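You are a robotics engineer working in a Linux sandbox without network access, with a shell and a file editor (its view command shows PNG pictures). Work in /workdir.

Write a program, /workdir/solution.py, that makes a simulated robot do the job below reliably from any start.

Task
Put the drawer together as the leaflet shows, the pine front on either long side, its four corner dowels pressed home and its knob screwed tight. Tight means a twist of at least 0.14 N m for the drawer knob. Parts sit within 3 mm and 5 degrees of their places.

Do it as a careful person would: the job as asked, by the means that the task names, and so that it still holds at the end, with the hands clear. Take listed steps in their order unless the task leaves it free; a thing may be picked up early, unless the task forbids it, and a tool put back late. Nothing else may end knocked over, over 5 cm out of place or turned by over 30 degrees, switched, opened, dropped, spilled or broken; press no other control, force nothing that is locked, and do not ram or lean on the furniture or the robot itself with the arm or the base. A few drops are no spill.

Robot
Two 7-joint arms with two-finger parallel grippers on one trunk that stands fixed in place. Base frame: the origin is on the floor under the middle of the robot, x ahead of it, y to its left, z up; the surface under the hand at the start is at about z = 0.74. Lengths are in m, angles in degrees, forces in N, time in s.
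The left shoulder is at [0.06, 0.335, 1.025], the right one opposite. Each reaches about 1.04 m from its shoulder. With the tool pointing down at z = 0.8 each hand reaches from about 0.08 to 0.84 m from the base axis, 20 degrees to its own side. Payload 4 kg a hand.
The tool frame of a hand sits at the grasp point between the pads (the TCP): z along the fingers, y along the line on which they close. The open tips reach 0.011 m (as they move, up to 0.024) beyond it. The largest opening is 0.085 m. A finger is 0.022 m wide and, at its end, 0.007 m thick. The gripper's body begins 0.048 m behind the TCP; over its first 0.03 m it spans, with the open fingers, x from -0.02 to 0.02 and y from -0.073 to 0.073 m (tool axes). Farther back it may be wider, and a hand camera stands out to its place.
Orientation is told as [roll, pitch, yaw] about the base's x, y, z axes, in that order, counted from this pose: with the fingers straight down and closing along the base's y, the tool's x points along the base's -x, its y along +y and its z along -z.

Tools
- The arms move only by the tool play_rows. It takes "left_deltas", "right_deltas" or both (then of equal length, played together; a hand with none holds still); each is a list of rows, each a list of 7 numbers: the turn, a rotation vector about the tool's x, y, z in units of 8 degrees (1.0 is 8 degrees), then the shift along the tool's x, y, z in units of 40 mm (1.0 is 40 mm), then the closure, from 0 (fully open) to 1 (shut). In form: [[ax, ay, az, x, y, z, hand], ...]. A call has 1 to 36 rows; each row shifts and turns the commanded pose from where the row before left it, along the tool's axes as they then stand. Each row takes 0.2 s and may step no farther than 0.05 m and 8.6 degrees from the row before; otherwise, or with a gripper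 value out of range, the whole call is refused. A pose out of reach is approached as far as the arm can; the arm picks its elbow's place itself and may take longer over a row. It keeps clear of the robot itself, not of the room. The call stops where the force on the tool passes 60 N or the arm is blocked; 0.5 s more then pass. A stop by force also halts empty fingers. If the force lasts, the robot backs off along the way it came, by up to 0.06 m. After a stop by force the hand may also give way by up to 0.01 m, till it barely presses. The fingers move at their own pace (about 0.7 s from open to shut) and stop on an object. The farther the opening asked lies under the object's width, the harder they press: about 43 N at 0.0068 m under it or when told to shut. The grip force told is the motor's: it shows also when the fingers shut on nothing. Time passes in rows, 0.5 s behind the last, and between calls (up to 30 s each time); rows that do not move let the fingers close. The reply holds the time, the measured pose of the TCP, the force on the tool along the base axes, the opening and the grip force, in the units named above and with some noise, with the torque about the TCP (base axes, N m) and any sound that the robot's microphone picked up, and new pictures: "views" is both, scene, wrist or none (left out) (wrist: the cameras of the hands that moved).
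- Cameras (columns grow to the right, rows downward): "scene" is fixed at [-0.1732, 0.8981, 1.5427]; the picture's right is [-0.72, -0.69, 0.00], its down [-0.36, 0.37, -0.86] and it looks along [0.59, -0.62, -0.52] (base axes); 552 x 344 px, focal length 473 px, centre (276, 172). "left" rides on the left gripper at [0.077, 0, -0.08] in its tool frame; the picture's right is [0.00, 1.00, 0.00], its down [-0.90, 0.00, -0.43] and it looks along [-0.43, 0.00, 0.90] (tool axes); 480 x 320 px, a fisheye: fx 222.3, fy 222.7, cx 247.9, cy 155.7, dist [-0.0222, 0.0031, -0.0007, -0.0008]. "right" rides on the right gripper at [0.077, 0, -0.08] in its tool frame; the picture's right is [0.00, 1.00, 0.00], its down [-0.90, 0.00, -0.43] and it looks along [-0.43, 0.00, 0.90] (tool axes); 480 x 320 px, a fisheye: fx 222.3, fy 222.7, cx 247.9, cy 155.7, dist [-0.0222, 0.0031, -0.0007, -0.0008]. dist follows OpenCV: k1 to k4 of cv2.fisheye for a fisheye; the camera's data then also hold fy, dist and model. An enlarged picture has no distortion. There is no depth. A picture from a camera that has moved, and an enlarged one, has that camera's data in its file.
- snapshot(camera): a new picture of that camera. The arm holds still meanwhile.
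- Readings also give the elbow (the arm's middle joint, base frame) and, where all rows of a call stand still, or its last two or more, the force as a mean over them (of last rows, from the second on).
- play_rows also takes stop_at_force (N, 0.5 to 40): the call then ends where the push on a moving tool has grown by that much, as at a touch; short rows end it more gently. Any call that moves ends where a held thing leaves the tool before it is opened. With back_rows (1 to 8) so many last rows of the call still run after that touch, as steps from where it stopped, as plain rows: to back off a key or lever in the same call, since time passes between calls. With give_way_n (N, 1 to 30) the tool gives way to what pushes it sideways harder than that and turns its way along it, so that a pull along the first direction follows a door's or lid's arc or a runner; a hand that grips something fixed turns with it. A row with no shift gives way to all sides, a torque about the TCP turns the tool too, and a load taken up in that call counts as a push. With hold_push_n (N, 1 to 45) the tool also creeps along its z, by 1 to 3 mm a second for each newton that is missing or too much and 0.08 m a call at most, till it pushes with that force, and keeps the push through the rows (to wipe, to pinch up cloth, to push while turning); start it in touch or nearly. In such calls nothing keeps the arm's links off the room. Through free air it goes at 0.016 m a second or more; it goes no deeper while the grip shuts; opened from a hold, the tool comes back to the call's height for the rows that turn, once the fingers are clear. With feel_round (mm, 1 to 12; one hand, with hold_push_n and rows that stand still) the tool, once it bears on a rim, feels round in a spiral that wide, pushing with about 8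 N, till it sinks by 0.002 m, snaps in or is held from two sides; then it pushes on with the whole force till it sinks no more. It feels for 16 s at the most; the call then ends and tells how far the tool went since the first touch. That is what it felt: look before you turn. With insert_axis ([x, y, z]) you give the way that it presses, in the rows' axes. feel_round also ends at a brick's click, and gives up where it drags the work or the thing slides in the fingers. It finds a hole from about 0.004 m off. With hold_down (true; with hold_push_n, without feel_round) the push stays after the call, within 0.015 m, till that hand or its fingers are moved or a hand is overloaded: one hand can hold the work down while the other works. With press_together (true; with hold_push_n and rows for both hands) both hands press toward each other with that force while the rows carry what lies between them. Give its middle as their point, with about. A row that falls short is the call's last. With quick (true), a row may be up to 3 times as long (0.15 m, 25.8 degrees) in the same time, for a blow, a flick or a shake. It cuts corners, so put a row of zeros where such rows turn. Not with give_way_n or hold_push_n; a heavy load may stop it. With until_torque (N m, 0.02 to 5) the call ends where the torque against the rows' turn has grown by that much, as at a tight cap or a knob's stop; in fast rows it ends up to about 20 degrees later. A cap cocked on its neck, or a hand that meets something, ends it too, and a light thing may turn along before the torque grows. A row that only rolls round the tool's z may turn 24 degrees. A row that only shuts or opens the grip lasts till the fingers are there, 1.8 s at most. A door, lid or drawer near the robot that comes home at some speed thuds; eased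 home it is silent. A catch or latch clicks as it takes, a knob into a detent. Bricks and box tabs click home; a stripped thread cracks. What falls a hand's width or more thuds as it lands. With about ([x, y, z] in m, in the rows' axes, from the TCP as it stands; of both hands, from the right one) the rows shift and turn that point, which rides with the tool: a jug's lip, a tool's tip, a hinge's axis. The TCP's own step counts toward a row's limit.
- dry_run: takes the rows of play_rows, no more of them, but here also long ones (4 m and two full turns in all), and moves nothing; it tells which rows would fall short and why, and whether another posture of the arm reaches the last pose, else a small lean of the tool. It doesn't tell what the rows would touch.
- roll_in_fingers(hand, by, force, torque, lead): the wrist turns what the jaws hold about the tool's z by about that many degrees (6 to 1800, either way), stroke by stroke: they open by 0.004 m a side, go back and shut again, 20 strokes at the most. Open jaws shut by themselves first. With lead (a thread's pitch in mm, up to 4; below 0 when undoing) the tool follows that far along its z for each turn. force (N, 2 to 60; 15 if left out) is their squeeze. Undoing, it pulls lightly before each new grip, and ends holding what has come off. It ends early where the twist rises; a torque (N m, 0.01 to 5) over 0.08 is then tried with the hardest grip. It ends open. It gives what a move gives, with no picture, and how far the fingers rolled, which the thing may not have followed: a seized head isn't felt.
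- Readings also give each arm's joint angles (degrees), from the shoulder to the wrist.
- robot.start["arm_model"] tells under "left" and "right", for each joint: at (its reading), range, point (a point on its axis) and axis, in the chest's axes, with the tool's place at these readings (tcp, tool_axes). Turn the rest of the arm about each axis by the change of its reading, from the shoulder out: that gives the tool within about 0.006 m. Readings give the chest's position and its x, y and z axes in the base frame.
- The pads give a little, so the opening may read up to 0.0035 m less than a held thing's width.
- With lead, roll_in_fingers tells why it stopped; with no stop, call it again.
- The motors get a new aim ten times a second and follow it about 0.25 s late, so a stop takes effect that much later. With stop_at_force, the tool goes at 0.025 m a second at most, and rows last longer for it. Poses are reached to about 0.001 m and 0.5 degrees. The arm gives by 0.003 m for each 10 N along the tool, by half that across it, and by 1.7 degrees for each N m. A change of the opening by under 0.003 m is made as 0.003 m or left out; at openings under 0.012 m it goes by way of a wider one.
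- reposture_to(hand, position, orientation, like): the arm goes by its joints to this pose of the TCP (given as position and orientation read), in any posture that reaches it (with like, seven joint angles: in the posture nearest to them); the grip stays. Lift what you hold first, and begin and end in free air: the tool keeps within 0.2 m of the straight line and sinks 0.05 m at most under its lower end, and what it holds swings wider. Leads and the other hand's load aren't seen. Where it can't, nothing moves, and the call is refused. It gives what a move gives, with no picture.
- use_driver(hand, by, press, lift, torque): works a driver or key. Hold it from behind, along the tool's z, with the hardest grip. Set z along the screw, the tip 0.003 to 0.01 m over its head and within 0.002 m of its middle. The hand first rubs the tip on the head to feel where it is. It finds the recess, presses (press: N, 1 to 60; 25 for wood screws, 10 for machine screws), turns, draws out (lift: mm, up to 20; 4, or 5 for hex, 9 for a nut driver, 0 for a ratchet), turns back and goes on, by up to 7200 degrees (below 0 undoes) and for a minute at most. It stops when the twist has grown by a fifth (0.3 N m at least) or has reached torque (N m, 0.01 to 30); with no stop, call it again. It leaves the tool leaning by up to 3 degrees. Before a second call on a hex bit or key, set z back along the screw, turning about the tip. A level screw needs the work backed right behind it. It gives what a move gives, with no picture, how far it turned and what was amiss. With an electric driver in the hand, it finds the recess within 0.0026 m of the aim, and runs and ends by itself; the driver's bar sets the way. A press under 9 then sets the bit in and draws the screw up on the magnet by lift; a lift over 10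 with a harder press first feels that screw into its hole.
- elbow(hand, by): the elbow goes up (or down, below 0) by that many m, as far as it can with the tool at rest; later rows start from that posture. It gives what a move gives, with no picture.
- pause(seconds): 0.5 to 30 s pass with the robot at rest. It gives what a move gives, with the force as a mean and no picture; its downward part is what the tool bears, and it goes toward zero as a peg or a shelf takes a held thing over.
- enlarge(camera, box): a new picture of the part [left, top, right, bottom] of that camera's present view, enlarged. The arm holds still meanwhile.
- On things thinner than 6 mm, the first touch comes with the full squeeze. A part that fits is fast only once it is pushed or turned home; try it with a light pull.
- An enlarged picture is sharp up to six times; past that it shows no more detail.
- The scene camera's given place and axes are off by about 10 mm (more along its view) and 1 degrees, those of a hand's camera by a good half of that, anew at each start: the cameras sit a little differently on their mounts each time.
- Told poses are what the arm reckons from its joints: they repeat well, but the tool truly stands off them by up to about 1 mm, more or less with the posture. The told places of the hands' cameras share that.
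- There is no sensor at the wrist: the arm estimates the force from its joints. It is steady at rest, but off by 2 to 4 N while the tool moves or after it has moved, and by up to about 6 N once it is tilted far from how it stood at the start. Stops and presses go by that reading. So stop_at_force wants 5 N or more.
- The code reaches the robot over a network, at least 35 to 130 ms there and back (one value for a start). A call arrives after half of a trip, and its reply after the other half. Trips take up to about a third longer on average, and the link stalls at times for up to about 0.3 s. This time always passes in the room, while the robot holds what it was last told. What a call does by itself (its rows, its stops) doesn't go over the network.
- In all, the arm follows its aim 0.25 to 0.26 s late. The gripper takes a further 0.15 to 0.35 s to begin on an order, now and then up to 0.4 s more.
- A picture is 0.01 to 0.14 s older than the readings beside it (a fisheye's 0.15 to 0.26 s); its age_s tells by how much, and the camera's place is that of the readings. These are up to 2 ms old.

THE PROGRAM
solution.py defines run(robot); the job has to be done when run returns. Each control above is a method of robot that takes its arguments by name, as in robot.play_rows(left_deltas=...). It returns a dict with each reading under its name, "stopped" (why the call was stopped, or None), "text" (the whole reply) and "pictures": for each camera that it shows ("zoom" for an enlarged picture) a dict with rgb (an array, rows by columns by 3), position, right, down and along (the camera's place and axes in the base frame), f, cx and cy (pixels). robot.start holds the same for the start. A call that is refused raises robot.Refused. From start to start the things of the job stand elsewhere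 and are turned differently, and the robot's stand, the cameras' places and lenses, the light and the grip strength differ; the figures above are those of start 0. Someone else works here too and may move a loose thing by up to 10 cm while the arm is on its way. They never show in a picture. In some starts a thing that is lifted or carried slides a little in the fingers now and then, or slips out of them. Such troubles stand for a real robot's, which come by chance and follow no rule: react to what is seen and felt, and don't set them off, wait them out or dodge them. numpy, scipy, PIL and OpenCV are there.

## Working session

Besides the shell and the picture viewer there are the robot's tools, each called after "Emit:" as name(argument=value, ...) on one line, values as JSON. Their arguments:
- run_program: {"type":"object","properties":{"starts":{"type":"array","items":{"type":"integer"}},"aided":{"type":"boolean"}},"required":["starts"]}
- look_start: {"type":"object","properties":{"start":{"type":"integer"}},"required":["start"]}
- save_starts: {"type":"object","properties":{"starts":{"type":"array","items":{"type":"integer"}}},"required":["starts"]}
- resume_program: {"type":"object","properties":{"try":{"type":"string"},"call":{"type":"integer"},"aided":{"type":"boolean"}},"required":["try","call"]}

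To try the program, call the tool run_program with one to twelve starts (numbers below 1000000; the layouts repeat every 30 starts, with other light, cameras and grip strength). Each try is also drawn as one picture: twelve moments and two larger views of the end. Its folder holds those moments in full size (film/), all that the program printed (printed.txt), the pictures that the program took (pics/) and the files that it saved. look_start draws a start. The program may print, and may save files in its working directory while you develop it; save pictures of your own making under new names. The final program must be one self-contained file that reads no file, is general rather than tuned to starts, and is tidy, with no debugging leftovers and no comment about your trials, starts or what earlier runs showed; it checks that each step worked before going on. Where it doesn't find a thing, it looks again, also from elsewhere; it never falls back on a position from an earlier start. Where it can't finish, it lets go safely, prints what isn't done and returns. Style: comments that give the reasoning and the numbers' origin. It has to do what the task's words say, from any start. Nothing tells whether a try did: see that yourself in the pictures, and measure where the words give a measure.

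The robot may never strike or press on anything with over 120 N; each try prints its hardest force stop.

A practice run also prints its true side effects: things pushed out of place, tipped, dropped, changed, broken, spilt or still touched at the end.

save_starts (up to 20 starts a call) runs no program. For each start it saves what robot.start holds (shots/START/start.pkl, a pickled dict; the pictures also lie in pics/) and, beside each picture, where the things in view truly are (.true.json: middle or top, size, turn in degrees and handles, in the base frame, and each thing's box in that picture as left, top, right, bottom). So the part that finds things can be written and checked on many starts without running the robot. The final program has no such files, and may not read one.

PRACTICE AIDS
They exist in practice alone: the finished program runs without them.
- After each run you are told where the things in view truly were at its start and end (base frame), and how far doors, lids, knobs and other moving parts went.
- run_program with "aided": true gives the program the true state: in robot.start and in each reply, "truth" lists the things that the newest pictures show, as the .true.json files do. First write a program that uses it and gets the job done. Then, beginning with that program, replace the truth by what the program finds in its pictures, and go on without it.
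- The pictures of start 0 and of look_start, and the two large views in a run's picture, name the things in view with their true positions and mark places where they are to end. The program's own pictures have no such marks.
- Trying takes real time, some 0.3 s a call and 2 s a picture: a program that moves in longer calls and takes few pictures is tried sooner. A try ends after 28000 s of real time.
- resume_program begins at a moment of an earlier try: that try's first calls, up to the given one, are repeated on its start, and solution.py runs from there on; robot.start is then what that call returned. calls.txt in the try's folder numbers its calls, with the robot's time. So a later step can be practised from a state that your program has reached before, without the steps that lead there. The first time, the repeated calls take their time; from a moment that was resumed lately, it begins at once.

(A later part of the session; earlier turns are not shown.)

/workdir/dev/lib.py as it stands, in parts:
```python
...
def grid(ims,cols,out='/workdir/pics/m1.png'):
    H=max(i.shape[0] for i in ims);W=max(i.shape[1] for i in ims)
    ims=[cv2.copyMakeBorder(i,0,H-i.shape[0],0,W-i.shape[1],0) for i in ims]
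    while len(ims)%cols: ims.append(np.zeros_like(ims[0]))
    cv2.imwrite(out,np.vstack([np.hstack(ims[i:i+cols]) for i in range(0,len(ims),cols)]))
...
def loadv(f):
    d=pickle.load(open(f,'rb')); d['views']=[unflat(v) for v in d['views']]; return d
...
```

```bash
cd /workdir && cat src/e_plan.py
```

```text
# ---------------------------------------------------------------- room for the hands

def tips(width):
    """How far the fingertips stand beyond the TCP: they swing on 57 mm links, 24 mm out when shut."""
    return 0.024 - 0.057 + np.sqrt(0.057 ** 2 - (width / 2 - 0.006) ** 2)


class Hull:
    """Boxes round a hand in its tool frame, as measured in the other hand's pictures."""
    stuff, boxes = "hand", np.zeros((0, 2, 3))

    def __init__(self, width):
        self.width, half, tip = width, width / 2 / MM, tips(width) / MM
        levels, inner, outer = [tip - 38, tip - 46, tip - 56, -48, -64, -85], [half, half * 0.8, half * 0.4, 0, 0], half + np.array([24, 33, 45, 58, 70])
        self.fingers = MM * np.array([span([-11, 11], [s * half, s * (half + thick)], z) for s in (-1, 1)
                                      for thick, z in ((7, [tip - 5, tip]), (12, [tip - 22, tip - 5]), (15, [tip - 38, tip - 22]))])
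        self.links = MM * np.array([span([-20, 20], [s * inner[k], s * min(outer[k], 73)], levels[k:k + 2]) for s in (-1, 1) for k in range(5)])
        self.body = MM * np.array([span([-38, 38], [-38, 38], [-135, -85]), span([-52, -30], [-17, 17], [-122, -82]),
                                   span([30, 100], [-14, 14], [-118, -82]), span([38, 87], [-45, 45], [-178, -132]),
                                   span([-46, 46], [-46, 46], [-355, -135])])
        self.pegs = np.r_[self.fingers, self.links, self.body]
        grow = np.array([[-1], [1]]) * MM
        self.finger_points = skin(self.fingers, 4 * MM)
        self.arm_points = np.r_[skin(self.links + 2 * grow, 7 * MM), skin(self.body + 8 * grow, 18 * MM)]
        self.points = np.r_[self.finger_points, self.arm_points]
        self.corners = skin(np.r_[self.fingers[::3], self.links[::5], self.body[2::2]], 1.0)


hull = lru_cache(None)(lambda millimetres: Hull(millimetres * MM))


def hull_at(width):
    return hull(int(round(np.clip(width, 0, OPENING) / MM)))


def carry_all(poses, points):
    return points @ poses[:, :3, :3].transpose(0, 2, 1) + poses[:, None, :3, 3]


class Ground:
    """The height of everything on the table, in 1 mm cells. What is clear of it stays clear going straight up."""
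    CORNER, CELLS = np.array([0.15, -0.75]), (1000, 1500)

    def __init__(self, things, board):
        self.table = carry(board, BOARD.bounds)[0, 2]
        heights = np.full(self.CELLS, self.table, np.float32)
        points = np.vstack([carry(thing.pose, thing.shape.surface) for thing in things])
        points = points[np.argsort(points[:, 2])]
        heights[self.cells(points)] = points[:, 2]
        # The leaflet leans back on its stand behind the board.
        behind = self.CORNER[0] + np.arange(self.CELLS[0]) * MM - carry(board, [0.245, 0, 0])[0]
        heights = np.maximum(heights, (self.table + np.clip(3 * behind, 0, 0.35))[:, None]).astype(np.float32)
        self.maps = [cv2.dilate(heights, cv2.getStructuringElement(cv2.MORPH_ELLIPSE if size > 3 else cv2.MORPH_RECT, (size, size))) for size in (3, 7, 25)]

    def cells(self, points):
        return tuple(np.clip(((points[..., a] - self.CORNER[a]) / MM).astype(int), 0, self.CELLS[a] - 1) for a in range(2))

    def gap(self, poses, points, berth=0):
        """For each pose, the least height of `points` over the ground; berth 0, 1, 2: 1, 3, 12 mm to the sides."""
        points = carry_all(np.reshape(poses, (-1, 4, 4)), points)
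        return (points[..., 2] - self.maps[berth][self.cells(points)]).min(1)


def strain(hand, poses):
    """How awkward each pose is for the arm; 10 and more is out of its range. It takes the elbow to be up."""
    along, camera = poses[..., :3, 2], poses[..., :3, 0]
    arm = poses[..., :3, 3] - WRIST * along - hand.shoulder
    length = norm(arm, axis=-1)
    to_elbow = (UPPER_ARM ** 2 - FOREARM ** 2 + length ** 2) / (2 * length)
    lift = unit(np.array([0, 0, 1]) - unit(arm) * unit(arm)[..., 2:])
    forearm = unit(unit(arm) * (length - to_elbow)[..., None] - lift * np.sqrt(np.maximum(UPPER_ARM ** 2 - to_elbow ** 2, 0))[..., None])
    bend = np.degrees(np.arccos(np.clip((forearm * along).sum(-1), -1, 1)))
    level = camera[..., :2] - along[..., :2] * camera[..., 2:] / (along[..., 2:] - 1 - 1e-9)    # the camera's side, with the lean undone
    outward = poses[..., :2, 3] - hand.shoulder[:2]
    twist = np.degrees(np.arccos(np.clip((unit(level) * unit(outward)).sum(-1), -1, 1)))
    lean = np.degrees(np.arccos(np.clip(-along[..., 2], -1, 1)))
    crossing = -hand.side * (arm + hand.shoulder)[..., 1]

    def beyond(value, easy, limit):
        return 10 * np.maximum((value - easy) / (limit - easy), 0) ** 3
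    return (beyond(length, 0.6, 0.722) + beyond(length, 0.38, 0.265) + beyond(bend, 70, 115) + beyond(twist, 80, 155)
            + beyond(lean, 10, 125) + beyond(crossing, -0.05, 0.35))


# ---------------------------------------------------------------- grips

Grip = namedtuple("Grip", "pose width centre firm")     # tool in the part's frame; centre and RMS radius of the contact


@lru_cache(None)
def grips(shape):
    """All the ways to pinch a shape, as one Grip of arrays."""
    if shape is KNOB:       # only the rim of its head serves, 9 mm from the fingertips
        poses = np.array([shift(z=5.5 * MM) @ turn("y", angle) @ turn("z", flip) @ shift(z=-15 * MM) for angle in range(0, 181, 10) for flip in (0, 180)])
        return Grip(poses, np.full(len(poses), 26 * MM), np.tile([0, 0, 5.5 * MM], (len(poses), 1)), np.full(len(poses), 8 * MM))
    found, pegs = [], shape.surface[len(shape.points):]
    # Besides square across its faces, a leaning panel can be pinched by its two long edges.
    for roll, angle in itertools.product((0, 90) if shape is DOWEL else (0, 60, 75, 90, 105, 120), range(0, 360, 15)):
        frame = turn("x", roll) @ turn("y", angle)
        points = shape.points @ frame[:3, :3]
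        low, high = points[:, 1].min(), points[:, 1].max()
        faces = [points[abs(points[:, 1] - side) < 0.3 * MM] for side in (low, high)]
        proud = pegs @ frame[:3, :3]
        proud = proud[abs(proud[:, 1] - (low + high) / 2) > (high - low) / 2]
        tip, step = tips(high - low), 2 * MM if shape is DOWEL else 8 * MM
        for across in np.arange(-15, 16) * step:
            under = [face[abs(face[:, 0] - across) < 10.5 * MM] for face in faces]
            if not all(map(len, under)):
                continue
            # The part must stay before the links, and before the body and the camera.
            deepest = min(points[(points[:, 0] > across - a) & (points[:, 0] < across + b), 2].min() + room
                          for a, b, room in ((0.022, 0.022, 0.04), (0.105, 0.105, 0.095)))
            deepest = min([deepest, *proud[abs(proud[:, 0] - across) < 0.016, 2] - 2 * MM])
            for depth in max(face[:, 2].min() for face in under) + np.array([3, 4.5, 9, 14, 19, 25]) * MM:
                pads = [face[(face[:, 2] < depth) & (face[:, 2] > depth - 0.037)] for face in under]
                if depth > deepest or not all(map(len, pads)):
                    break
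                a, b = (pad.mean(0) for pad in pads)
                if norm((a - b)[::2]) < 0.62 * (high - low):       # within the pads' friction
                    firm = min(np.sqrt(pad[:, ::2].var(0).sum()) for pad in pads) * min(1, (depth - max(a[2], b[2])) / (4 * MM)) ** 0.5
                    found += [(frame @ shift(across, (low + high) / 2, depth - tip) @ turn("z", flip), high - low,
                               carry(frame, (a + b) / 2), firm * (1 if roll % 90 == 0 else 0.6)) for flip in (0, 180)]
    grip = Grip(*map(np.array, zip(*found)))
    keep = (grip.firm > 1.2 * MM) & (abs(((grip.centre - grip.pose[:, :3, 3]) * grip.pose[:, :3, 0]).sum(1)) < (1 if shape is not DOWEL else 9 * MM))
    return Grip(*(column[keep] for column in grip))


def way_in(poses):
    """The direction from which the jaws come over a thing: as near to straight above as passes between them."""
    closing = poses[..., :3, 1]
    return unit(np.array([0, 0, 1]) - closing * closing[..., 2:])


def room_cost(poses, width, ground):
    """The cost of the crowding at each tool pose (inf: it collides), and how far each jaw may open beyond `width`."""
    cost, spare = np.full(len(poses), np.inf), np.zeros(len(poses))
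    shut = hull_at(width)
    live = np.flatnonzero(ground.gap(poses, shut.finger_points) > 0.3 * MM)
    live = live[ground.gap(poses[live], shut.arm_points) > 0]
    for extra, berth, price in ((7 * MM, 1, 0), (4.5 * MM, 1, 0.3), (4 * MM, 0, 1.0), (2 * MM, 0, 2.5)):
        opened = hull_at(width + 2 * extra)
        backed = poses[live].copy()
        backed[:, :3, 3] += 0.02 * way_in(backed)
        clear = (ground.gap(poses[live], opened.finger_points, berth) > 0.3 * MM) & (ground.gap(backed, opened.finger_points) > 0)
        clear[clear] = ground.gap(poses[live[clear]], opened.arm_points) > 0
        cost[live[clear]], spare[live[clear]] = price, extra
        live = live[~clear]
    return cost, spare


Station = namedtuple("Station", "poses ground tilt")     # equivalent poses of a part; the tool's best tilt there, or None
Choice = namedtuple("Choice", "cost hand width grip tools spares")      # the tool's pose and the jaws' spare room at each station


def rank(hand, shape, stations, count=1, balance=1.0, allowed=None):
    """The cheapest grips that serve at all the stations. Cheap bounds come first, so that few need the full test."""
    grip = grips(shape)
    sideways = ((grip.centre - grip.pose[:, :3, 3]) * grip.pose[:, :3, 0]).sum(1)
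    own = (4 * MM / grip.firm) ** 2 + balance * (grip.centre[:, 0] / 0.02) ** 2 + (sideways / (6 * MM)) ** 2
    if allowed is not None:
        own = np.where(allowed, own, np.inf)
    tools, bounds = [], []
    for station in stations:
        poses = np.array(station.poses)[:, None] @ grip.pose
        cost = strain(hand, poses) + (poses[..., 2, 1] / 0.5) ** 2 + hand.shunned(poses)
        if station.tilt is not None:
            cost += ((np.degrees(np.arctan2(poses[..., 2, 0], -poses[..., 2, 2])) - station.tilt) / 22) ** 2
        cost[(cost > 10) | (poses[..., 2, 2] > -0.2) | np.isinf(own)] = np.inf
        for width in np.unique(grip.width):
            live = np.isfinite(cost) & (grip.width == width)
            cost[live] += np.where(station.ground.gap(poses[live], hull_at(width).corners) > 0, 0, np.inf)
        tools.append(poses)
        bounds.append(cost)
    least = own + sum(bound.min(0) for bound in bounds)
    found = []
    for index in np.argsort(least)[:np.isfinite(least).sum()][:2500]:
        if len(found) >= count and found[count - 1].cost <= least[index]:
            break
        total, chosen, spares = own[index], [], []
        for station, poses, bound in zip(stations, tools, bounds):
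            live = np.flatnonzero(bound[:, index] < bound[:, index].min() + 4)
            cost, spare = room_cost(poses[live, index], grip.width[index], station.ground)
            cost += bound[live, index]
            total += cost.min()
            chosen.append(poses[live[cost.argmin()], index])
            spares.append(spare[cost.argmin()])
            if np.isinf(total):
                break
        else:
            found.append(Choice(total, hand, grip.width[index], grip.pose[index], chosen, spares))
            found.sort(key=lambda choice: choice.cost)
    return found[:count]


def clash(pose_a, width_a, pose_b, width_b, margin):
    """Whether two hands come within `margin` of each other."""
    a = hull_at(width_a)
    points = carry(inv(pose_a) @ pose_b, hull_at(width_b).points)
    return inside(a.pegs, points[norm(points[:, :2], axis=1) < 0.105 + margin], margin).any()


def vantages(hand, target, eyes, ground):
    """Tool poses that put the camera at one of `eyes` and `target` in the part of the picture
    above the fingers (12 degrees over its middle), with their costs."""
    turns = np.array([aiming([0, 0, 0], bearing, tilt) for bearing in range(0, 360, 20) for tilt in (0, 15, 30, 45, 60)])
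    poses = np.repeat(turns[None], len(eyes), 0)
    poses[..., :3, 3] = np.array(eyes)[:, None] - turns[:, :3, :3] @ CAMERA[:3, 3]
    poses = poses.reshape(-1, 4, 4)
    x, y, z = np.einsum("ni,nij->jn", target - (poses @ CAMERA)[:, :3, 3], (poses @ CAMERA)[:, :3, :3])
    cost = strain(hand, poses) + (np.degrees(np.arctan2(x, z)) / 22) ** 2 + ((np.degrees(np.arctan2(y, z)) + 12) / 8) ** 2
    poses, cost = poses[cost < 10], cost[cost < 10]
    clear = (ground.gap(poses, hull_at(OPENING).points[::3], 2) > 0.03) & (poses[:, 2, 3] > ground.table + 0.12)
    return poses[clear], cost[clear]
```

```bash
cd /workdir && cat src/g_scene.py; cat dev/dbg.py dev/p1.py dev/lib.py
```

```text
# ---------------------------------------------------------------- what is where

class Mishap(Exception):
    """A step did not go as planned; the robot looks again and tries anew."""


class Part(Thing):
    """`seat`: its pose in the drawer. `entry`: how far from there it can first touch the drawer.
    `slot`: where the board's racks hold it, the first place to look."""

    def __init__(self, name, shape, seat, entry, slot):
        super().__init__(name, shape, None)
        self.seat, self.entry, self.slot = seat, entry * MM, slot
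        self.lost = self.seated = self.fast = False


def kit():
    """The parts in the leaflet's order."""
    return [Part("right side", SIDE, place(0, -109, 24), 10, place(135, 267, 18)),
            Part("left side", SIDE, place(0, 109, 24, 180), 10, place(135, 315, 18, 180)),
            Part("back", BACK, place(64, 0, 24, 90), 24, place(55, -240, 18)),
            Part("front", FRONT, place(-64, 0, 24, -90), 24, place(55, -310, 9) @ turn("x", -90)),
            *[Part(f"dowel {n + 1}", DOWEL, place(64 * sx, 109 * sy, 28), 41.5, place(125 + 25 * sx, 193 + 19 * sy, 16.5))
              for n, (sx, sy) in enumerate(SIGNS[2:] + SIGNS[:2])],
            *[Part(f"long divider {n + 1}", LONG, place(x, 0, 22, 90), 48, place(55, y, 16)) for n, (x, y) in enumerate(((30, -160), (-30, -198)))],
            *[Part(f"short divider {n + 1}", SHORT, place(0, y, 22), 48, place(-30, 201 + 38 * n, 16)) for n, y in enumerate((-76, -26, 26, 76))],
            Part("trough", TROUGH, place(0, 0, 37, 90), 20, place(150, 0, 0, 90)),
            Part("knob", KNOB, place(-82, 0, 24) @ turn("y", -90), 11, place(-70, 160, 3))]


def ball(centre, radius):
    return centre + radius * unit(np.array(list(itertools.product((-1, 0, 1), repeat=3)), float))


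def toward(azimuth, elevation):
    return (turn("z", azimuth) @ turn("y", -elevation))[:3, 0]


class Scene:
    """Keeps track of the things on the table, and moves the hands round them."""

    def __init__(self, robot):
        readings = dict(robot.start)
        self.hands = [Hand(robot, readings, name) for name in ("left", "right")]
        self.lenses = {hand: View(robot.start["pictures"][hand.name], hand, []) for hand in self.hands}
        self.parts = kit()
        self.bottom, self.board, self.racks = Thing("bottom", BOTTOM, None), Thing("board", BOARD, None), Thing("racks", RACKS, None)
        self.loads = {}     # hand: (part, its pose in the tool's frame)

    def other(self, hand):
        return self.hands[hand is self.hands[0]]

    def things(self, *left_out):
        for hand, (part, held) in self.loads.items():
            part.pose = hand.pose @ held
        return [thing for thing in [self.board, self.racks, self.bottom] + [part for part in self.parts if not part.lost] if thing not in left_out]

    def ground(self, *left_out):
        return Ground(self.things(*left_out, *[part for part, _ in self.loads.values()]), self.board.pose)

    def drawer(self):
        return [self.bottom] + [part for part in self.parts if part.seated and isinstance(part.shape, Blocks)]

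    # ---- moving

    def rest_pose(self, hand):
        return aiming([0.36, 0.42 * hand.side, 1.0], 0)

    def travel(self, hand, goal, width=None, yielding=True, ground=None):
        """Takes the hand over everything in the way to `goal`; the other hand steps aside if need be."""
        ground, other = ground or self.ground(), self.other(hand)
        points, berth = hull_at(hand.width if width is None else max(width, hand.width)).points, 0.03
        if hand in self.loads:
            part, held = self.loads[hand]
            points, berth = np.r_[points, carry(held, part.shape.points[::3])], 0.016
        route = np.array([hand.aim, *hand.route(hand.aim, goal)])
        height = (route[:, 2, 3] + berth - ground.gap(route, points, 2)).max()
        if yielding and any(clash(up(max(0, height - pose[2, 3])) @ pose, OPENING, other.pose, other.width, 0.035) for pose in route):
            self.travel(other, self.rest_pose(other), yielding=False)
        if width is not None and ground.gap(hand.aim, points, 1) < 0:       # no room to open here
            self.check(hand, hand.go(up(max(0, height - hand.aim[2, 3])) @ hand.aim))
        self.check(hand, hand.travel(goal, height, width=width, rest=2))
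        off, twisted = hand.miss(goal)
        if norm(off) > 4 * MM or norm(twisted) > 3:
            self.unwind(hand, goal, height)

    def unwind(self, hand, goal, height):
        """The arm fell short of `goal`: a joint is at its end, so another posture is tried, well above the table."""
        hand.aim = hand.pose
        self.check(hand, hand.withdraw(0.08))
        high = up(max(0, height - goal[2, 3]) + 0.08) @ goal
        try:
            hand.reposture(high)
        except hand.robot.Refused:
            hand.failures.append(goal)
            raise Mishap("out of reach") from None
        self.check(hand, hand.go(goal, rest=2))
        if norm(hand.miss(goal)[0]) > 4 * MM:
            hand.failures.append(goal)
            hand.aim = hand.pose
            raise Mishap("out of reach")

    @staticmethod
    def check(hand, stopped):
        if stopped:
            raise Mishap(f"the {hand.name} hand was stopped: {stopped}")

    # ---- looking

    def look(self, hand, points=None):
        """A picture by the hand's camera, enlarged round `points` (six times at most)."""
        if points is None:
            return View(hand.call("snapshot", camera=hand.name)["pictures"][hand.name], hand, self.hands)
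        lens = self.lenses[hand].through(hand.pose @ hand.mount @ CAMERA)
        size = np.array(lens.image.shape[1::-1])
        pixels = np.clip(lens.project(points), 0, size)
        half = np.clip(np.ptp(pixels, axis=0).max() / 2 + 4, 40, size[1] / 2)
        middle = np.clip((pixels.min(0) + pixels.max(0)) / 2, half, size - half)
        frame = [int(corner) for corner in np.r_[middle - half, middle + half]]
        return View(hand.call("enlarge", camera=hand.name, box=frame)["pictures"]["zoom"], hand, self.hands)

    def find_bottom(self):
        """The bottom is the one light rectangle of its size on dark ground. Sought in a wide picture,
        redrawn as from straight above at 2 mm a pixel, on a table that is about 0.74 m high."""
        xs, ys, level = np.arange(0.25, 1.0, 0.002), np.arange(-0.55, 0.55, 0.002), 0.764
        points = np.stack(np.meshgrid(xs, ys, [level], indexing="ij"), -1)[:, :, 0]
        for hand, x, y in zip(self.hands[::-1] * 2, (0.47, 0.47, 0.55, 0.55), (-0.05, 0.05, -0.25, 0.25)):
            for mover, goal in ((self.other(hand), self.rest_pose(self.other(hand))), (hand, aiming([x, y, 1.03], 0, 25))):
                self.check(mover, mover.travel(goal, 1.0, width=OPENING, rest=2))
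            view = self.look(hand)
            pixels = view.project(points)
            red, _, blue = np.moveaxis(view.sample(pixels), -1, 0)
            woody = (np.log(np.maximum(red - 0.5 * blue, 25)) - np.log(25)) * view.shows(pixels)
            peaks = []
            for yaw in range(-45, 46, 2):
                x, y = np.tensordot(turn("z", -yaw)[:2, :2], np.mgrid[-75:76, -75:76] * 2, 1)
                rim = np.maximum(abs(x) - 70, abs(y) - 115)
                inner, outer = rim < -2, (rim > 2) & (rim < 14)
                match = cv2.filter2D(woody, -1, inner / inner.sum() - outer / outer.sum())
                i, j = np.unravel_index(match.argmax(), match.shape)
                peaks.append((match.max(), xs[i], ys[j], yaw))
            _, x, y, yaw = max(peaks)
            guess = Thing("bottom", BOTTOM, shift(x, y, level) @ turn("z", yaw))
            pose = fit([guess], [], [view], guess.pose, [4, 4, 3, 0.3, 0.3, 1.5]) @ guess.pose
            if evidence([guess.at(pose)], [], [view])[1] > 0.35:
                return shift(*pose[:2, 3], level) @ turn("z", heading(pose[:3, 0]))
        raise Mishap("the drawer's bottom is not to be seen")

    def calibrate(self):
        """The cameras sit some millimetres off on their mounts, and the arms disagree by one or two.
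        Both follow from views of the bottom with the hands turned and tilted in different ways."""
        views, sightings, corners = [], [], skin(BOTTOM.bounds[None] * [1, 1, 0], 1.0)
        for hand in self.hands[::-1]:
            for twist, tilt, distance in ((0, 12, 0.27), (70, 5, 0.24), (50, 45, 0.23), (0, 48, 0.25), (-50, 45, 0.23), (-70, 5, 0.24), (0, -5, 0.21)):
                pose = aiming([0, 0, 0], heading(self.bottom.middle - hand.shoulder) + twist, tilt) @ CAMERA @ turn("x", 8)
                pose[:3, 3] = self.bottom.middle - distance * pose[:3, 2]
                pose = pose @ turn("x", -8) @ inv(CAMERA)
                if strain(hand, pose) < 6:
                    self.travel(hand, pose)
                    view = self.look(hand, carry(self.bottom.pose, corners * 1.15))
                    seen = self.bottom.at(fit([self.bottom], [], [view], self.bottom.pose, [7, 7, 5, 0.8, 0.8, 1.2], 150) @ self.bottom.pose)
                    if evidence([seen], [], [view])[1] > 0.4:
                        views.append(view)
                        sightings.append(view.project(carry(seen.pose, corners)))
        if min(sum(view.name == hand.name for view in views) for hand in self.hands) < 3:
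            raise Mishap("the cameras could not be calibrated")

        def unpack(x):      # millimetres and degrees: two mounts, the bottom, half the arms' disagreement
            left, right, bottom = (shift(*x[k:k + 3] * MM) @ spin(x[k + 3:k + 6]) for k in (0, 6, 12))
            mounts = {"left": about(CAMERA[:3, 3], left), "right": about(CAMERA[:3, 3], right)}
            return mounts, self.bottom.pose @ bottom, {"left": x[18:] * MM, "right": -x[18:] * MM}

        def misfit(x):
            mounts, bottom, biases = unpack(x)
            cameras = [shift(*biases[view.name]) @ view.tool @ mounts[view.name] @ inv(view.tool) @ view.camera for view in views]
            errors = [view.through(camera).project(carry(bottom, corners)) - seen for view, camera, seen in zip(views, cameras, sightings)]
            return np.r_[np.ravel(errors) / 0.7, x / np.array(([6] * 3 + [1] * 3) * 2 + [20, 20, 10, 0.1, 0.1, 3] + [1.5] * 3)]

        mounts, pose, biases = unpack(least_squares(misfit, np.zeros(21), loss="soft_l1").x)
        for hand in self.hands:
            hand.mount, hand.bias, hand.aim = mounts[hand.name], biases[hand.name], shift(*biases[hand.name]) @ hand.aim
        self.carry_along(shift(*pose[:3, 3]) @ turn("z", heading(pose[:3, 0])) @ inv(self.bottom.pose))

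    def carry_along(self, motion):
        """The board and all that is on it have moved by `motion`."""
        for thing in [self.board, self.racks, self.bottom, *self.parts]:
            thing.pose = motion @ thing.pose

    def views_round(self, centre, radius, azimuths=(180, 270, 0, 90)):
        """Enlarged pictures of a region from several sides, by the hand on its side."""
        hand, ground, views = self.hands[int(centre[1] < 0)], self.ground(), []
        distance = max(0.2, 1.9 * radius)
        for azimuth in azimuths:
            eyes = [centre + distance * toward(azimuth, elevation) for elevation in (55, 65, 75, 85)]
            poses, cost = vantages(hand, centre, eyes, ground)
            if len(poses):
                sight = unit((poses @ CAMERA)[:, :3, 3] - centre)
                cost += (1 - sight @ toward(azimuth, 55)) * 30 + norm(poses[:, :3, 0] - hand.aim[:3, 0], axis=1) ** 2 * 0.3
                self.travel(hand, poses[cost.argmin()], OPENING, ground=ground)
                views.append(self.look(hand, ball(centre, radius)))
        return views

import pickle,os,time,sys
np.set_printoptions(precision=2,suppress=True,linewidth=220)
LOG=open('log.txt','w')
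def log(*a):
    print(*a,file=LOG,flush=True)
TRUTH={}
_call=Hand.call
def call(self,control,**kw):
    r=_call(self,control,**kw)
    TRUTH['last']=r.get('truth',[]) if r.get('pictures') else TRUTH.get('last',[])
    return r
Hand.call=call
def dump(name,**kw):
    pickle.dump(kw,open(name+'.pkl','wb'))
def flat(v):
    return dict(picture=v.picture,camera=v.camera,tool=v.tool,name=v.name,hands=[(h.pose,h.shape.width) for h in v.hands],truth=getattr(v,'truth',[]))
_look=Scene.look
def look(self,hand,points=None):
    v=_look(self,hand,points); v.truth=TRUTH['last']; return v
Scene.look=look
def dp(a,b):
    return np.r_[(a[:3,3]-b[:3,3])*1e3,spin_of(a@inv(b))]
def run(robot):
    S=Scene(robot); t0=time.time()
    D=S.find_bottom(); print('coarse',D[:3,3]*1e3,heading(D[:3,0]))
    for t in (S.board,S.racks,S.bottom): t.pose=D
    for p in S.parts: p.pose=D@p.slot
    _ls=least_squares
    def ls(f,x,**k):
        r=_ls(f,x,**k); e=r.fun[:-21].reshape(-1,8)*.7; print('cal',r.x,'\n',np.sqrt((e**2).mean(1))); return r
    globals()['least_squares']=ls
    S.calibrate(); D=S.bottom.pose; print('cal',D[:3,3]*1e3,heading(D[:3,0]),S.hands[0].readings['clock'],time.time()-t0)
    for n,c in enumerate(([.055,.24,0],[.08,0,0],[.055,-.24,0])):
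        V=S.views_round(carry(D,c),.16)
        dump(f'sv{n}',views=[flat(v) for v in V],D=D)
    print(S.hands[0].readings['clock'],time.time()-t0)
    h=S.hands[1]; r=robot.dry_run(right_deltas=[[0,0,0,0,0,1,0],[0,0,0,20,0,0,0]]); print({k:v for k,v in r.items() if k!='pictures'})
import glob,pickle,time,json,sys
for f in sorted(glob.glob('/workdir/src/*.py')): exec(compile(open(f).read(),f,'exec'))
np.set_printoptions(precision=2,suppress=True,linewidth=200)
def draw(view,things,others,scale=1.5,gamma=.7):
    im=cv2.resize((255*(view.image[:,:,::-1]/255)**gamma).astype(np.uint8),None,fx=scale,fy=scale,interpolation=cv2.INTER_CUBIC)
    e=Edges(view,things,others); z=np.zeros(len(e.weight))
    if len(z):
        a=agreement(z,*e.measure(z+3),z+1)[0]
        for m,t,k,w in zip(e.middle,e.along,a,e.weight):
            p,q=[tuple(int(x) for x in ((m+s*t)*scale-.5)*16) for s in(-.3,.3)]
            cv2.line(im,p,q,(0,255,0) if k>.5 else (255,128,0) if w<.3 else (0,0,255),1,cv2.LINE_AA,4)
    return im
def grid(ims,cols,out='/workdir/pics/m1.png'):
    H=max(i.shape[0] for i in ims);W=max(i.shape[1] for i in ims)
    ims=[cv2.copyMakeBorder(i,0,H-i.shape[0],0,W-i.shape[1],0) for i in ims]
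    while len(ims)%cols: ims.append(np.zeros_like(ims[0]))
    cv2.imwrite(out,np.vstack([np.hstack(ims[i:i+cols]) for i in range(0,len(ims),cols)]))
def dp(a,b):
    return np.r_[(a[:3,3]-b[:3,3])*1e3,spin_of(a@inv(b))]
def unflat(d):
    v=View.__new__(View); v.picture=d['picture']; v.camera=d['camera']; v.tool=d['tool']; v.name=d['name']; v.truth=d['truth']
    v.image=v.picture['rgb'].astype(np.float32); v.hands=[Thing('h',hull_at(w),p) for p,w in d['hands']]; return v
def loadv(f):
    d=pickle.load(open(f,'rb')); d['views']=[unflat(v) for v in d['views']]; return d
def world(D,truth=()):
    P=kit()
    for p in P:
        p.pose=D@p.slot
        for t in truth:
            if p.name in('trough','knob','back') and p.name in t['name']: p.pose=shift(*t['centre'])@turn('z',t['yaw'])
    return [Thing('board',BOARD,D),Thing('racks',RACKS,D),Thing('bottom',BOTTOM,D)]+P
```

View /workdir/start0/pics/000_scene.png

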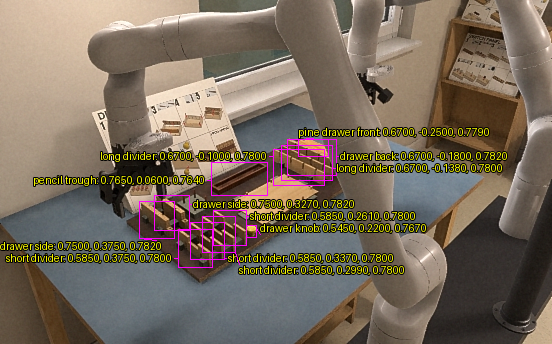

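```bash
cd /workdir && cat dev/e3.py; cat dev/mock.py; ls runs; cat mk.sh
```

```text
def run(robot):
    last=dict(robot.start); L=Hand(robot,last,'left'); L.closure=1.0
    G0=L.pose; K=carry(G0,[0,0,.015]); print(K*1e3)
    def at(th,dx=0): return shift(dx)@about(K,turn('x',th))@G0
    def arc(a,b,dx0=0,dx1=0,st=5): 
        n=int(np.ceil(abs(b-a)/st)); return [at(a+(b-a)*i/n,dx0+(dx1-dx0)*i/n) for i in range(1,n+1)]
    def show(tag):
        k=carry(L.pose,[0,0,.015]); th=spin_of(L.pose@inv(G0))
        print(tag,L.readings['clock'],'k',(k-K)*1e3,'th',th,'F',L.force,'M',L.moment,'w',L.width,L.readings['left_grasp_force'],L.heard); L.heard=''
    L.go(*arc(0,-35,0,.001),rest=2); show('back')
    dx=.002
    for i in range(60):
        L.go(*arc(-35,35,dx,dx+.0001),rest=2); show(f'turn{i}'); dx+=.00014*(i<30)
        if i==0: dx-=.001
        L.jaws(.034)
        L.go(*arc(35,-35,dx,dx,8),rest=1)
        if i%4==0 or i>28: print('      ',truth(L,['knob','front']))
        if i%8==0: look(L,f'k{i}',K+[.012,0,0],40)
        L.jaws(0.0235 if i<44 else 0.022 if i<52 else 0)
# kinematic stand-in for crash tests:  python3 dev/mock.py [start]
import sys,os,pickle,json
os.makedirs('/tmp/mock',exist_ok=True); os.chdir('/tmp/mock')
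exec(compile(open('/workdir/solution.py').read(),'/workdir/solution.py','exec'))
class Mock:
    class Refused(Exception): pass
    def __init__(s,n):
        s.start=pickle.load(open(f'/workdir/shots/{n}/start.pkl','rb')); s.r={k:v for k,v in s.start.items() if k!='pictures'}
        s.pose={h:Hand(None,s.r,h).pose for h in('left','right')}; s.w={h:.085 for h in s.pose}; s.held={}; s.n=0; s.heard=''
        T=[t for c in ('left','right','scene') for t in json.load(open(f'/workdir/shots/{n}/pics/000_{c}.true.json'))['things']]
        l=max([t['centre'] for t in T if 'long' in t['name']],key=lambda c:c[1]); s.D=D=shift(l[0]-.055,l[1]+.16,.764)
        s.parts=kit()
        for p in s.parts:
            p.pose=D@p.slot
            for t in T:
                if p.name in('trough','knob','back') and p.name in t['name']: p.pose=shift(*t['centre'])@turn('z',t['yaw'])
        s.fixed=[Thing('b',BOARD,D),Thing('r',RACKS,D),Thing('bo',BOTTOM,D)]; s.drops=[int(a) for a in sys.argv[2:]]; s.carries=0
    def reply(s,stopped=None,pictures={}):
        for h,P in s.pose.items():
            s.r[h+'_position']=list(P[:3,3]); s.r[h+'_orientation']=list(Rotation.from_matrix((P@turn('y',180))[:3,:3]).as_euler('xyz',degrees=True)); s.r[h+'_width']=s.w[h]
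            s.r[h+'_grasp_force']=43.*(h in s.held)
            if h in s.held: s.held[h][0].pose=P@s.held[h][1]
        s.n+=1; s.r['clock']+=.6
        return dict(s.r,stopped=stopped,text='heard: snap',pictures=pictures)
    def play_rows(s,left_deltas=None,right_deltas=None,**kw):
        for h,rows in(('left',left_deltas),('right',right_deltas)):
            assert rows is None or 1<=len(rows)<=36
            for r in rows or []:
                assert norm(r[:3])*8<=8.6 and norm(r[3:6])*.04<=.05,r
                s.pose[h]=s.pose[h]@shift(*np.array(r[3:6])*.04)@spin(np.array(r[:3])*8); s.r['clock']+=.2; w=.085*(1-r[6])
                if h in s.held:
                    p,H=s.held[h]; p.pose=s.pose[h]@H
                    if w>s.w[h]+.001:
                        del s.held[h]
                        if not s.held: s.fall(p)
                    else:
                        s.carries+=1
                        if s.carries in s.drops and len(s.held)==1:
                            del s.held[h]; s.w[h]=0; p.pose=shift(*p.middle)@turn('z',heading(p.pose[:3,0]))@turn('x',80); s.fall(p); print('MOCK drop',p.name)
                            return s.reply('the held thing left the tool')
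                        continue
                if w<s.w[h]:
                    for p in s.parts:
                        q=carry(inv(s.pose[h])@p.pose,p.shape.points); q=q[(abs(q[:,0])<.011)&(q[:,2]<tips(w))&(q[:,2]>-.014)&(abs(q[:,1])<s.w[h]/2)]
                        if len(q) and np.ptp(q[:,1])>w: w=np.ptp(q[:,1]); s.held[h]=(p,shift(y=-(q[:,1].max()+q[:,1].min())/2)@inv(s.pose[h])@p.pose)
                s.w[h]=w
        return s.reply()
    def fall(s,p):
        S=s.D@p.seat
        if norm((p.middle-S[:3,3])[:2])<.006 and p.middle[2]-S[2,3]<.03 and abs(p.pose[:3,2]@S[:3,2])>.99: p.pose=up(S[2,3]-p.middle[2])@p.pose; return
        p.pose=up(-Ground(s.fixed+[q for q in s.parts if q is not p],s.D).gap(p.pose,p.shape.points)[0])@p.pose
    def reposture_to(s,**k): raise s.Refused()
    def dry_run(s,**k): return s.reply()
    def rays(s,h,u,v):
        L=s.start['pictures'][h]; x,y=(u-L['cx'])/L['f'],(v-L['cy'])/L['fy']; d=np.hypot(x,y)+1e-9; t=d
        for _ in range(4): t=d/np.polyval([*L['dist'][::-1],1],t*t)
        return np.stack([np.sin(t)*x/d,np.sin(t)*y/d,np.cos(t)],-1)
    def shoot(s,h,R,rays,lens,key):
        C=s.pose[h]@CAMERA@R; things=s.fixed+[p for p in s.parts]; stand=[]
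        for t in things:
            if isinstance(t.shape,Turned):
                b=[box([2*r,.52*r,.001],z=z) for z,r in zip(t.shape.levels,t.shape.radii)][::1 if t.shape is KNOB else 99]
                sh=Hull(0); sh.boxes=np.array(b if t.shape is KNOB else [box([.0058,.0016,.043])]); sh.pegs=np.zeros((0,2,3)); sh.stuff=t.shape.stuff
                stand+=[Thing('',sh,t.pose@turn('z',a)) for a in range(0,180,30)]
            else: stand.append(t)
        stand+=[Thing('',hull_at(s.w[k]),s.pose[k]) for k in s.pose]
        d,who,f=cast(stand,C[:3,3],rays.reshape(-1,3)@C[:3,:3].T)
        col=dict(wood=(220,178,122),pine=(245,200,120),board=(100,78,68),rack=(125,130,115),walnut=(130,72,48),yellow=(230,190,65),hand=(45,45,45),table=(105,130,150))
        im=np.array([col[t.shape.stuff] for t in stand]+[col['table']],float)[who]*np.where((who>=0)&f.any(1),.55+.45*abs(f[:,2])+.1*abs(f[:,0]),1)[:,None]
        im=cv2.GaussianBlur(im.reshape(*rays.shape),None,.8)+np.random.normal(size=rays.shape)*2
        return s.reply(pictures={key:dict(lens,rgb=im.clip(0,255).astype(np.uint8),position=C[:3,3],right=C[:3,0],down=C[:3,1],along=C[:3,2])})
    def snapshot(s,camera):
        v,u=np.mgrid[:320,:480]+.5; return s.shoot(camera,np.eye(4),s.rays(camera,u,v),s.start['pictures'][camera],camera)
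    def enlarge(s,camera,box):
        l,t,r,b=box; assert 0<=l<r<=480 and 0<=t<b<=320,box
        R=spin(swing([0,0,1],s.rays(camera,np.array((l+r)/2),np.array((t+b)/2)))); f=240/np.tan((r-l)/2/222.); v,u=np.mgrid[:480,:480]+.5
        return s.shoot(camera,R,unit(np.stack([u-240,v-240,u*0+f],-1)),dict(f=f,cx=240.,cy=240.),'zoom')
m=Mock(int(sys.argv[1]) if sys.argv[1:] else 1)
try: run(m)
finally:
    print('calls',m.n,'clock',round(m.r['clock']),'off',{p.name:round(norm(p.middle-(m.D@p.seat)[:3,3])*1e3,1) for p in m.parts if norm(p.middle-(m.D@p.seat)[:3,3])>.001})
002_start1
004_start1
005_start1
006_start1
007_start1
008_start1
009_start1
010_start1
011_start1
012_start1
013_start1
014_start1
015_start1
016_start1
017_start1
018_start1
019_start1
020_start1
021_start1
022_start1
023_start1
024_start0
024_start2
024_start3
024_start4
024_start5
024_start6
024_start7
024_start8
025_start0
025_start10
025_start2
025_start3
025_start5
025_start7
025_start8
025_start9
026_start27
027_start16
027_start25
027_start27
#!/bin/bash
cd /workdir; cat src/*.py "$@" > solution.py; python3 -c "exec(open('solution.py').read().replace(\"open('log.txt','w')\",'None'))"
```

```bash
cd /workdir && cat dev/e2.py | head -150; ls runs/027_start27 runs/027_start27/pics | head -50
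```

```text
def run(robot):
    last=dict(robot.start); L=Arm(robot,'left',last); R=Arm(robot,'right',last)
    G0=down([.51,.06,.90],-180,50)
    R.go(down([.40,-.35,.98],-90,0))
    L.go(down([.45,.25,1.0],-90,20),down([.48,.1,.95],-180,40)); print(settle(L,G0))
    z=[0,0,0,0,0,0,0]
    for v in (.004,.0004,.014):
        for sg in (1,-1):
            L.call('play_rows',left_deltas=[[0,0,0,0,sg*v,0,0]]*33+[z]*3); print(v*33*40,L.err(G0))
    K=ap(G0,[0,0,.015])
    def at(th,dx=0): return T(K+[dx,0,0])@turn('x',th)@T(-K)@G0
    def arc(a,b,st=5): 
        n=int(np.ceil(abs(b-a)/st)); return [at(a+(b-a)*i/n) for i in range(1,n+1)]
    L.go(*arc(0,-35))
    for s1,s2 in ((5,8),(8,5),(7,7)):
      for i in range(6):
        L.go(*arc(-35,35,s1),*[at(35)]*2); e=L.err(at(35))
        L.go(*arc(35,-35,s2),*[at(-35)]*2); print(s1,s2,e,L.err(at(-35)))
    ax=G0[:3,:3].T@[1,0,0]
    for i in range(8):
        L.call('play_rows',left_deltas=[[*(ax*5/8),0,0,0,0]]*14+[z]*2,about=[0,0,.015]); e=L.err(at(35))
        L.call('play_rows',left_deltas=[[*(-ax*70/9/8),0,0,0,0]]*9+[z]*2,about=[0,0,.015]); print('about',e,L.err(at(-35)))
runs/027_start27:
calls.txt
film
film.png
log.txt
pics
printed.txt
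solution.py
sv0.pkl
sv1.pkl
sv2.pkl

runs/027_start27/pics:
000_left.json
000_left.png
000_right.json
000_right.png
000_scene.json
000_scene.png
005_right.json
005_right.png
007_zoom.json
007_zoom.png
010_zoom.json
010_zoom.png
012_zoom.json
012_zoom.png
015_zoom.json
015_zoom.png
017_zoom.json
017_zoom.png
020_zoom.json
020_zoom.png
022_zoom.json
022_zoom.png
026_zoom.json
026_zoom.png
029_zoom.json
029_zoom.png
031_zoom.json
031_zoom.png
034_zoom.json
034_zoom.png
036_zoom.json
036_zoom.png
039_zoom.json
039_zoom.png
041_zoom.json
041_zoom.png
044_zoom.json
```

```bash
cd /workdir && cat > dev/t13.py <<'E'
exec(open('/workdir/dev/lib.py').read())
ims=[]
for n in range(3):
    d=loadv(f'/workdir/runs/027_start27/sv{n}.pkl')
    for v in d['views']: ims.append(cv2.resize(v.picture['rgb'][:,:,::-1],(400,400)))
    print([v.picture['rgb'].shape for v in d['views']],[round(v.picture['f']) for v in d['views']])
grid(ims,4)
E
python3 dev/t13.py; cat runs/027_start27/printed.txt | head -30
```

```text
[(480, 480, 3), (480, 480, 3), (480, 480, 3), (480, 480, 3)] [275, 174, 309, 255]
[(480, 480, 3), (480, 480, 3), (480, 480, 3), (480, 480, 3)] [337, 304, 361, 324]
[(480, 480, 3), (480, 480, 3), (480, 480, 3), (480, 480, 3)] [250, 169, 292, 170]
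coarse [612.05  12.52 764.  ] 0.8149282517561589
cal [ 5.01  0.18 -7.42  0.62  0.63 -0.44 -1.97  1.05  5.04 -0.33  0.37  0.56  3.07 -2.58  0.6   0.    0.14 -0.75  0.12 -0.02 -0.07] 
 [0.29 0.29 0.35 0.93 0.68 0.22 0.19 0.35 0.23 0.53 0.82 0.29 0.2  0.28]
cal [615.15   9.99 764.6 ] 0.06212833582653905 68.5 52.94199275970459
128.3 98.67341017723083
{'stopped': None, 'text': 'right hand would fall short: row 2 (row 2: joint 4 at its end (1 is at the shoulder); short by 0.666 m and 0.0 degrees; no clear posture reaches the last pose from here)', 'right hand would fall short': 'row 2 (row 2: joint 4 at its end (1 is at the shoulder); short by 0.666 m and 0.0 degrees; no clear posture reaches the last pose from here)', 'truth': [{'name': 'drawer side', 'centre': [0.75, 0.325, 0.782], 'size': [0.012, 0.14, 0.048], 'yaw': -90.0, 'tilt': 0, 'foot_top_z': [0.758, 0.806]}, {'name': 'drawer side', 'centre': [0.75, 0.277, 0.782], 'size': [0.012, 0.14, 0.048], 'yaw': 90.0, 'tilt': 0, 'foot_top_z': [0.758, 0.806]}, {'name': 'drawer back', 'centre': [0.512, -0.001, 0.779], 'size': [0.23, 0.012, 0.048], 'yaw': 95.0, 'tilt': 0, 'foot_top_z': [0.755, 0.803]}, {'name': 'pine drawer front', 'centre': [0.67, -0.3, 0.779], 'size': [0.23, 0.048, 0.023], 'yaw': 0.0, 'tilt': 0, 'foot_top_z': [0.767, 0.79]}, {'name': 'long divider', 'centre': [0.67, -0.15, 0.78], 'size': [0.213, 0.006, 0.044], 'yaw': 0.0, 'tilt': 0, 'foot_top_z': [0.758, 0.802]}, {'name': 'long divider', 'centre': [0.67, -0.188, 0.78], 'size': [0.213, 0.006, 0.044], 'yaw': 0.0, 'tilt': 0, 'foot_top_z': [0.758, 0.802]}, {'name': 'short divider', 'centre': [0.585, 0.325, 0.78], 'size': [0.006, 0.123, 0.044], 'yaw': -90.0, 'tilt': 0, 'foot_top_z': [0.758, 0.802]}, {'name': 'short divider', 'centre': [0.585, 0.287, 0.78], 'size': [0.006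, 0.123, 0.044], 'yaw': -90.0, 'tilt': 0, 'foot_top_z': [0.758, 0.802]}, {'name': 'short divider', 'centre': [0.585, 0.249, 0.78], 'size': [0.006, 0.123, 0.044], 'yaw': -90.0, 'tilt': 0, 'foot_top_z': [0.758, 0.802]}, {'name': 'short divider', 'centre': [0.585, 0.211, 0.78], 'size': [0.006, 0.123, 0.044], 'yaw': -90.0, 'tilt': 0, 'foot_top_z': [0.758, 0.802]}, {'name': 'pencil trough', 'centre': [0.765, 0.01, 0.764], 'size': [0.203, 0.037, 0.018], 'yaw': -90.0, 'tilt': 0, 'foot_top_z': [0.755, 0.773]}, {'name': 'drawer knob', 'centre': [0.545, 0.17, 0.767], 'size': [0.026, 0.026, 0.024], 'yaw': -90.0, 'tilt': 0, 'foot_top_z': [0.755, 0.779]}, {'name': 'walnut dowel', 'centre': [0.715, 0.222, 0.78], 'size': [0.006, 0.006, 0.043], 'yaw': -90.0, 'tilt': 0, 'foot_top_z': [0.759, 0.802]}, {'name': 'walnut dowel', 'centre': [0.765, 0.222, 0.78], 'size': [0.006, 0.006, 0.043], 'yaw': -90.0, 'tilt': 0, 'foot_top_z': [0.759, 0.802]}, {'name': 'walnut dowel', 'centre': [0.715, 0.184, 0.78], 'size': [0.006, 0.006, 0.043], 'yaw': -90.0, 'tilt': 0, 'foot_top_z': [0.759, 0.802]}, {'name': 'walnut dowel', 'centre': [0.765, 0.184, 0.78], 'size': [0.006, 0.006, 0.043], 'yaw': -90.0, 'tilt': 0, 'foot_top_z': [0.759, 0.802]}]}
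```

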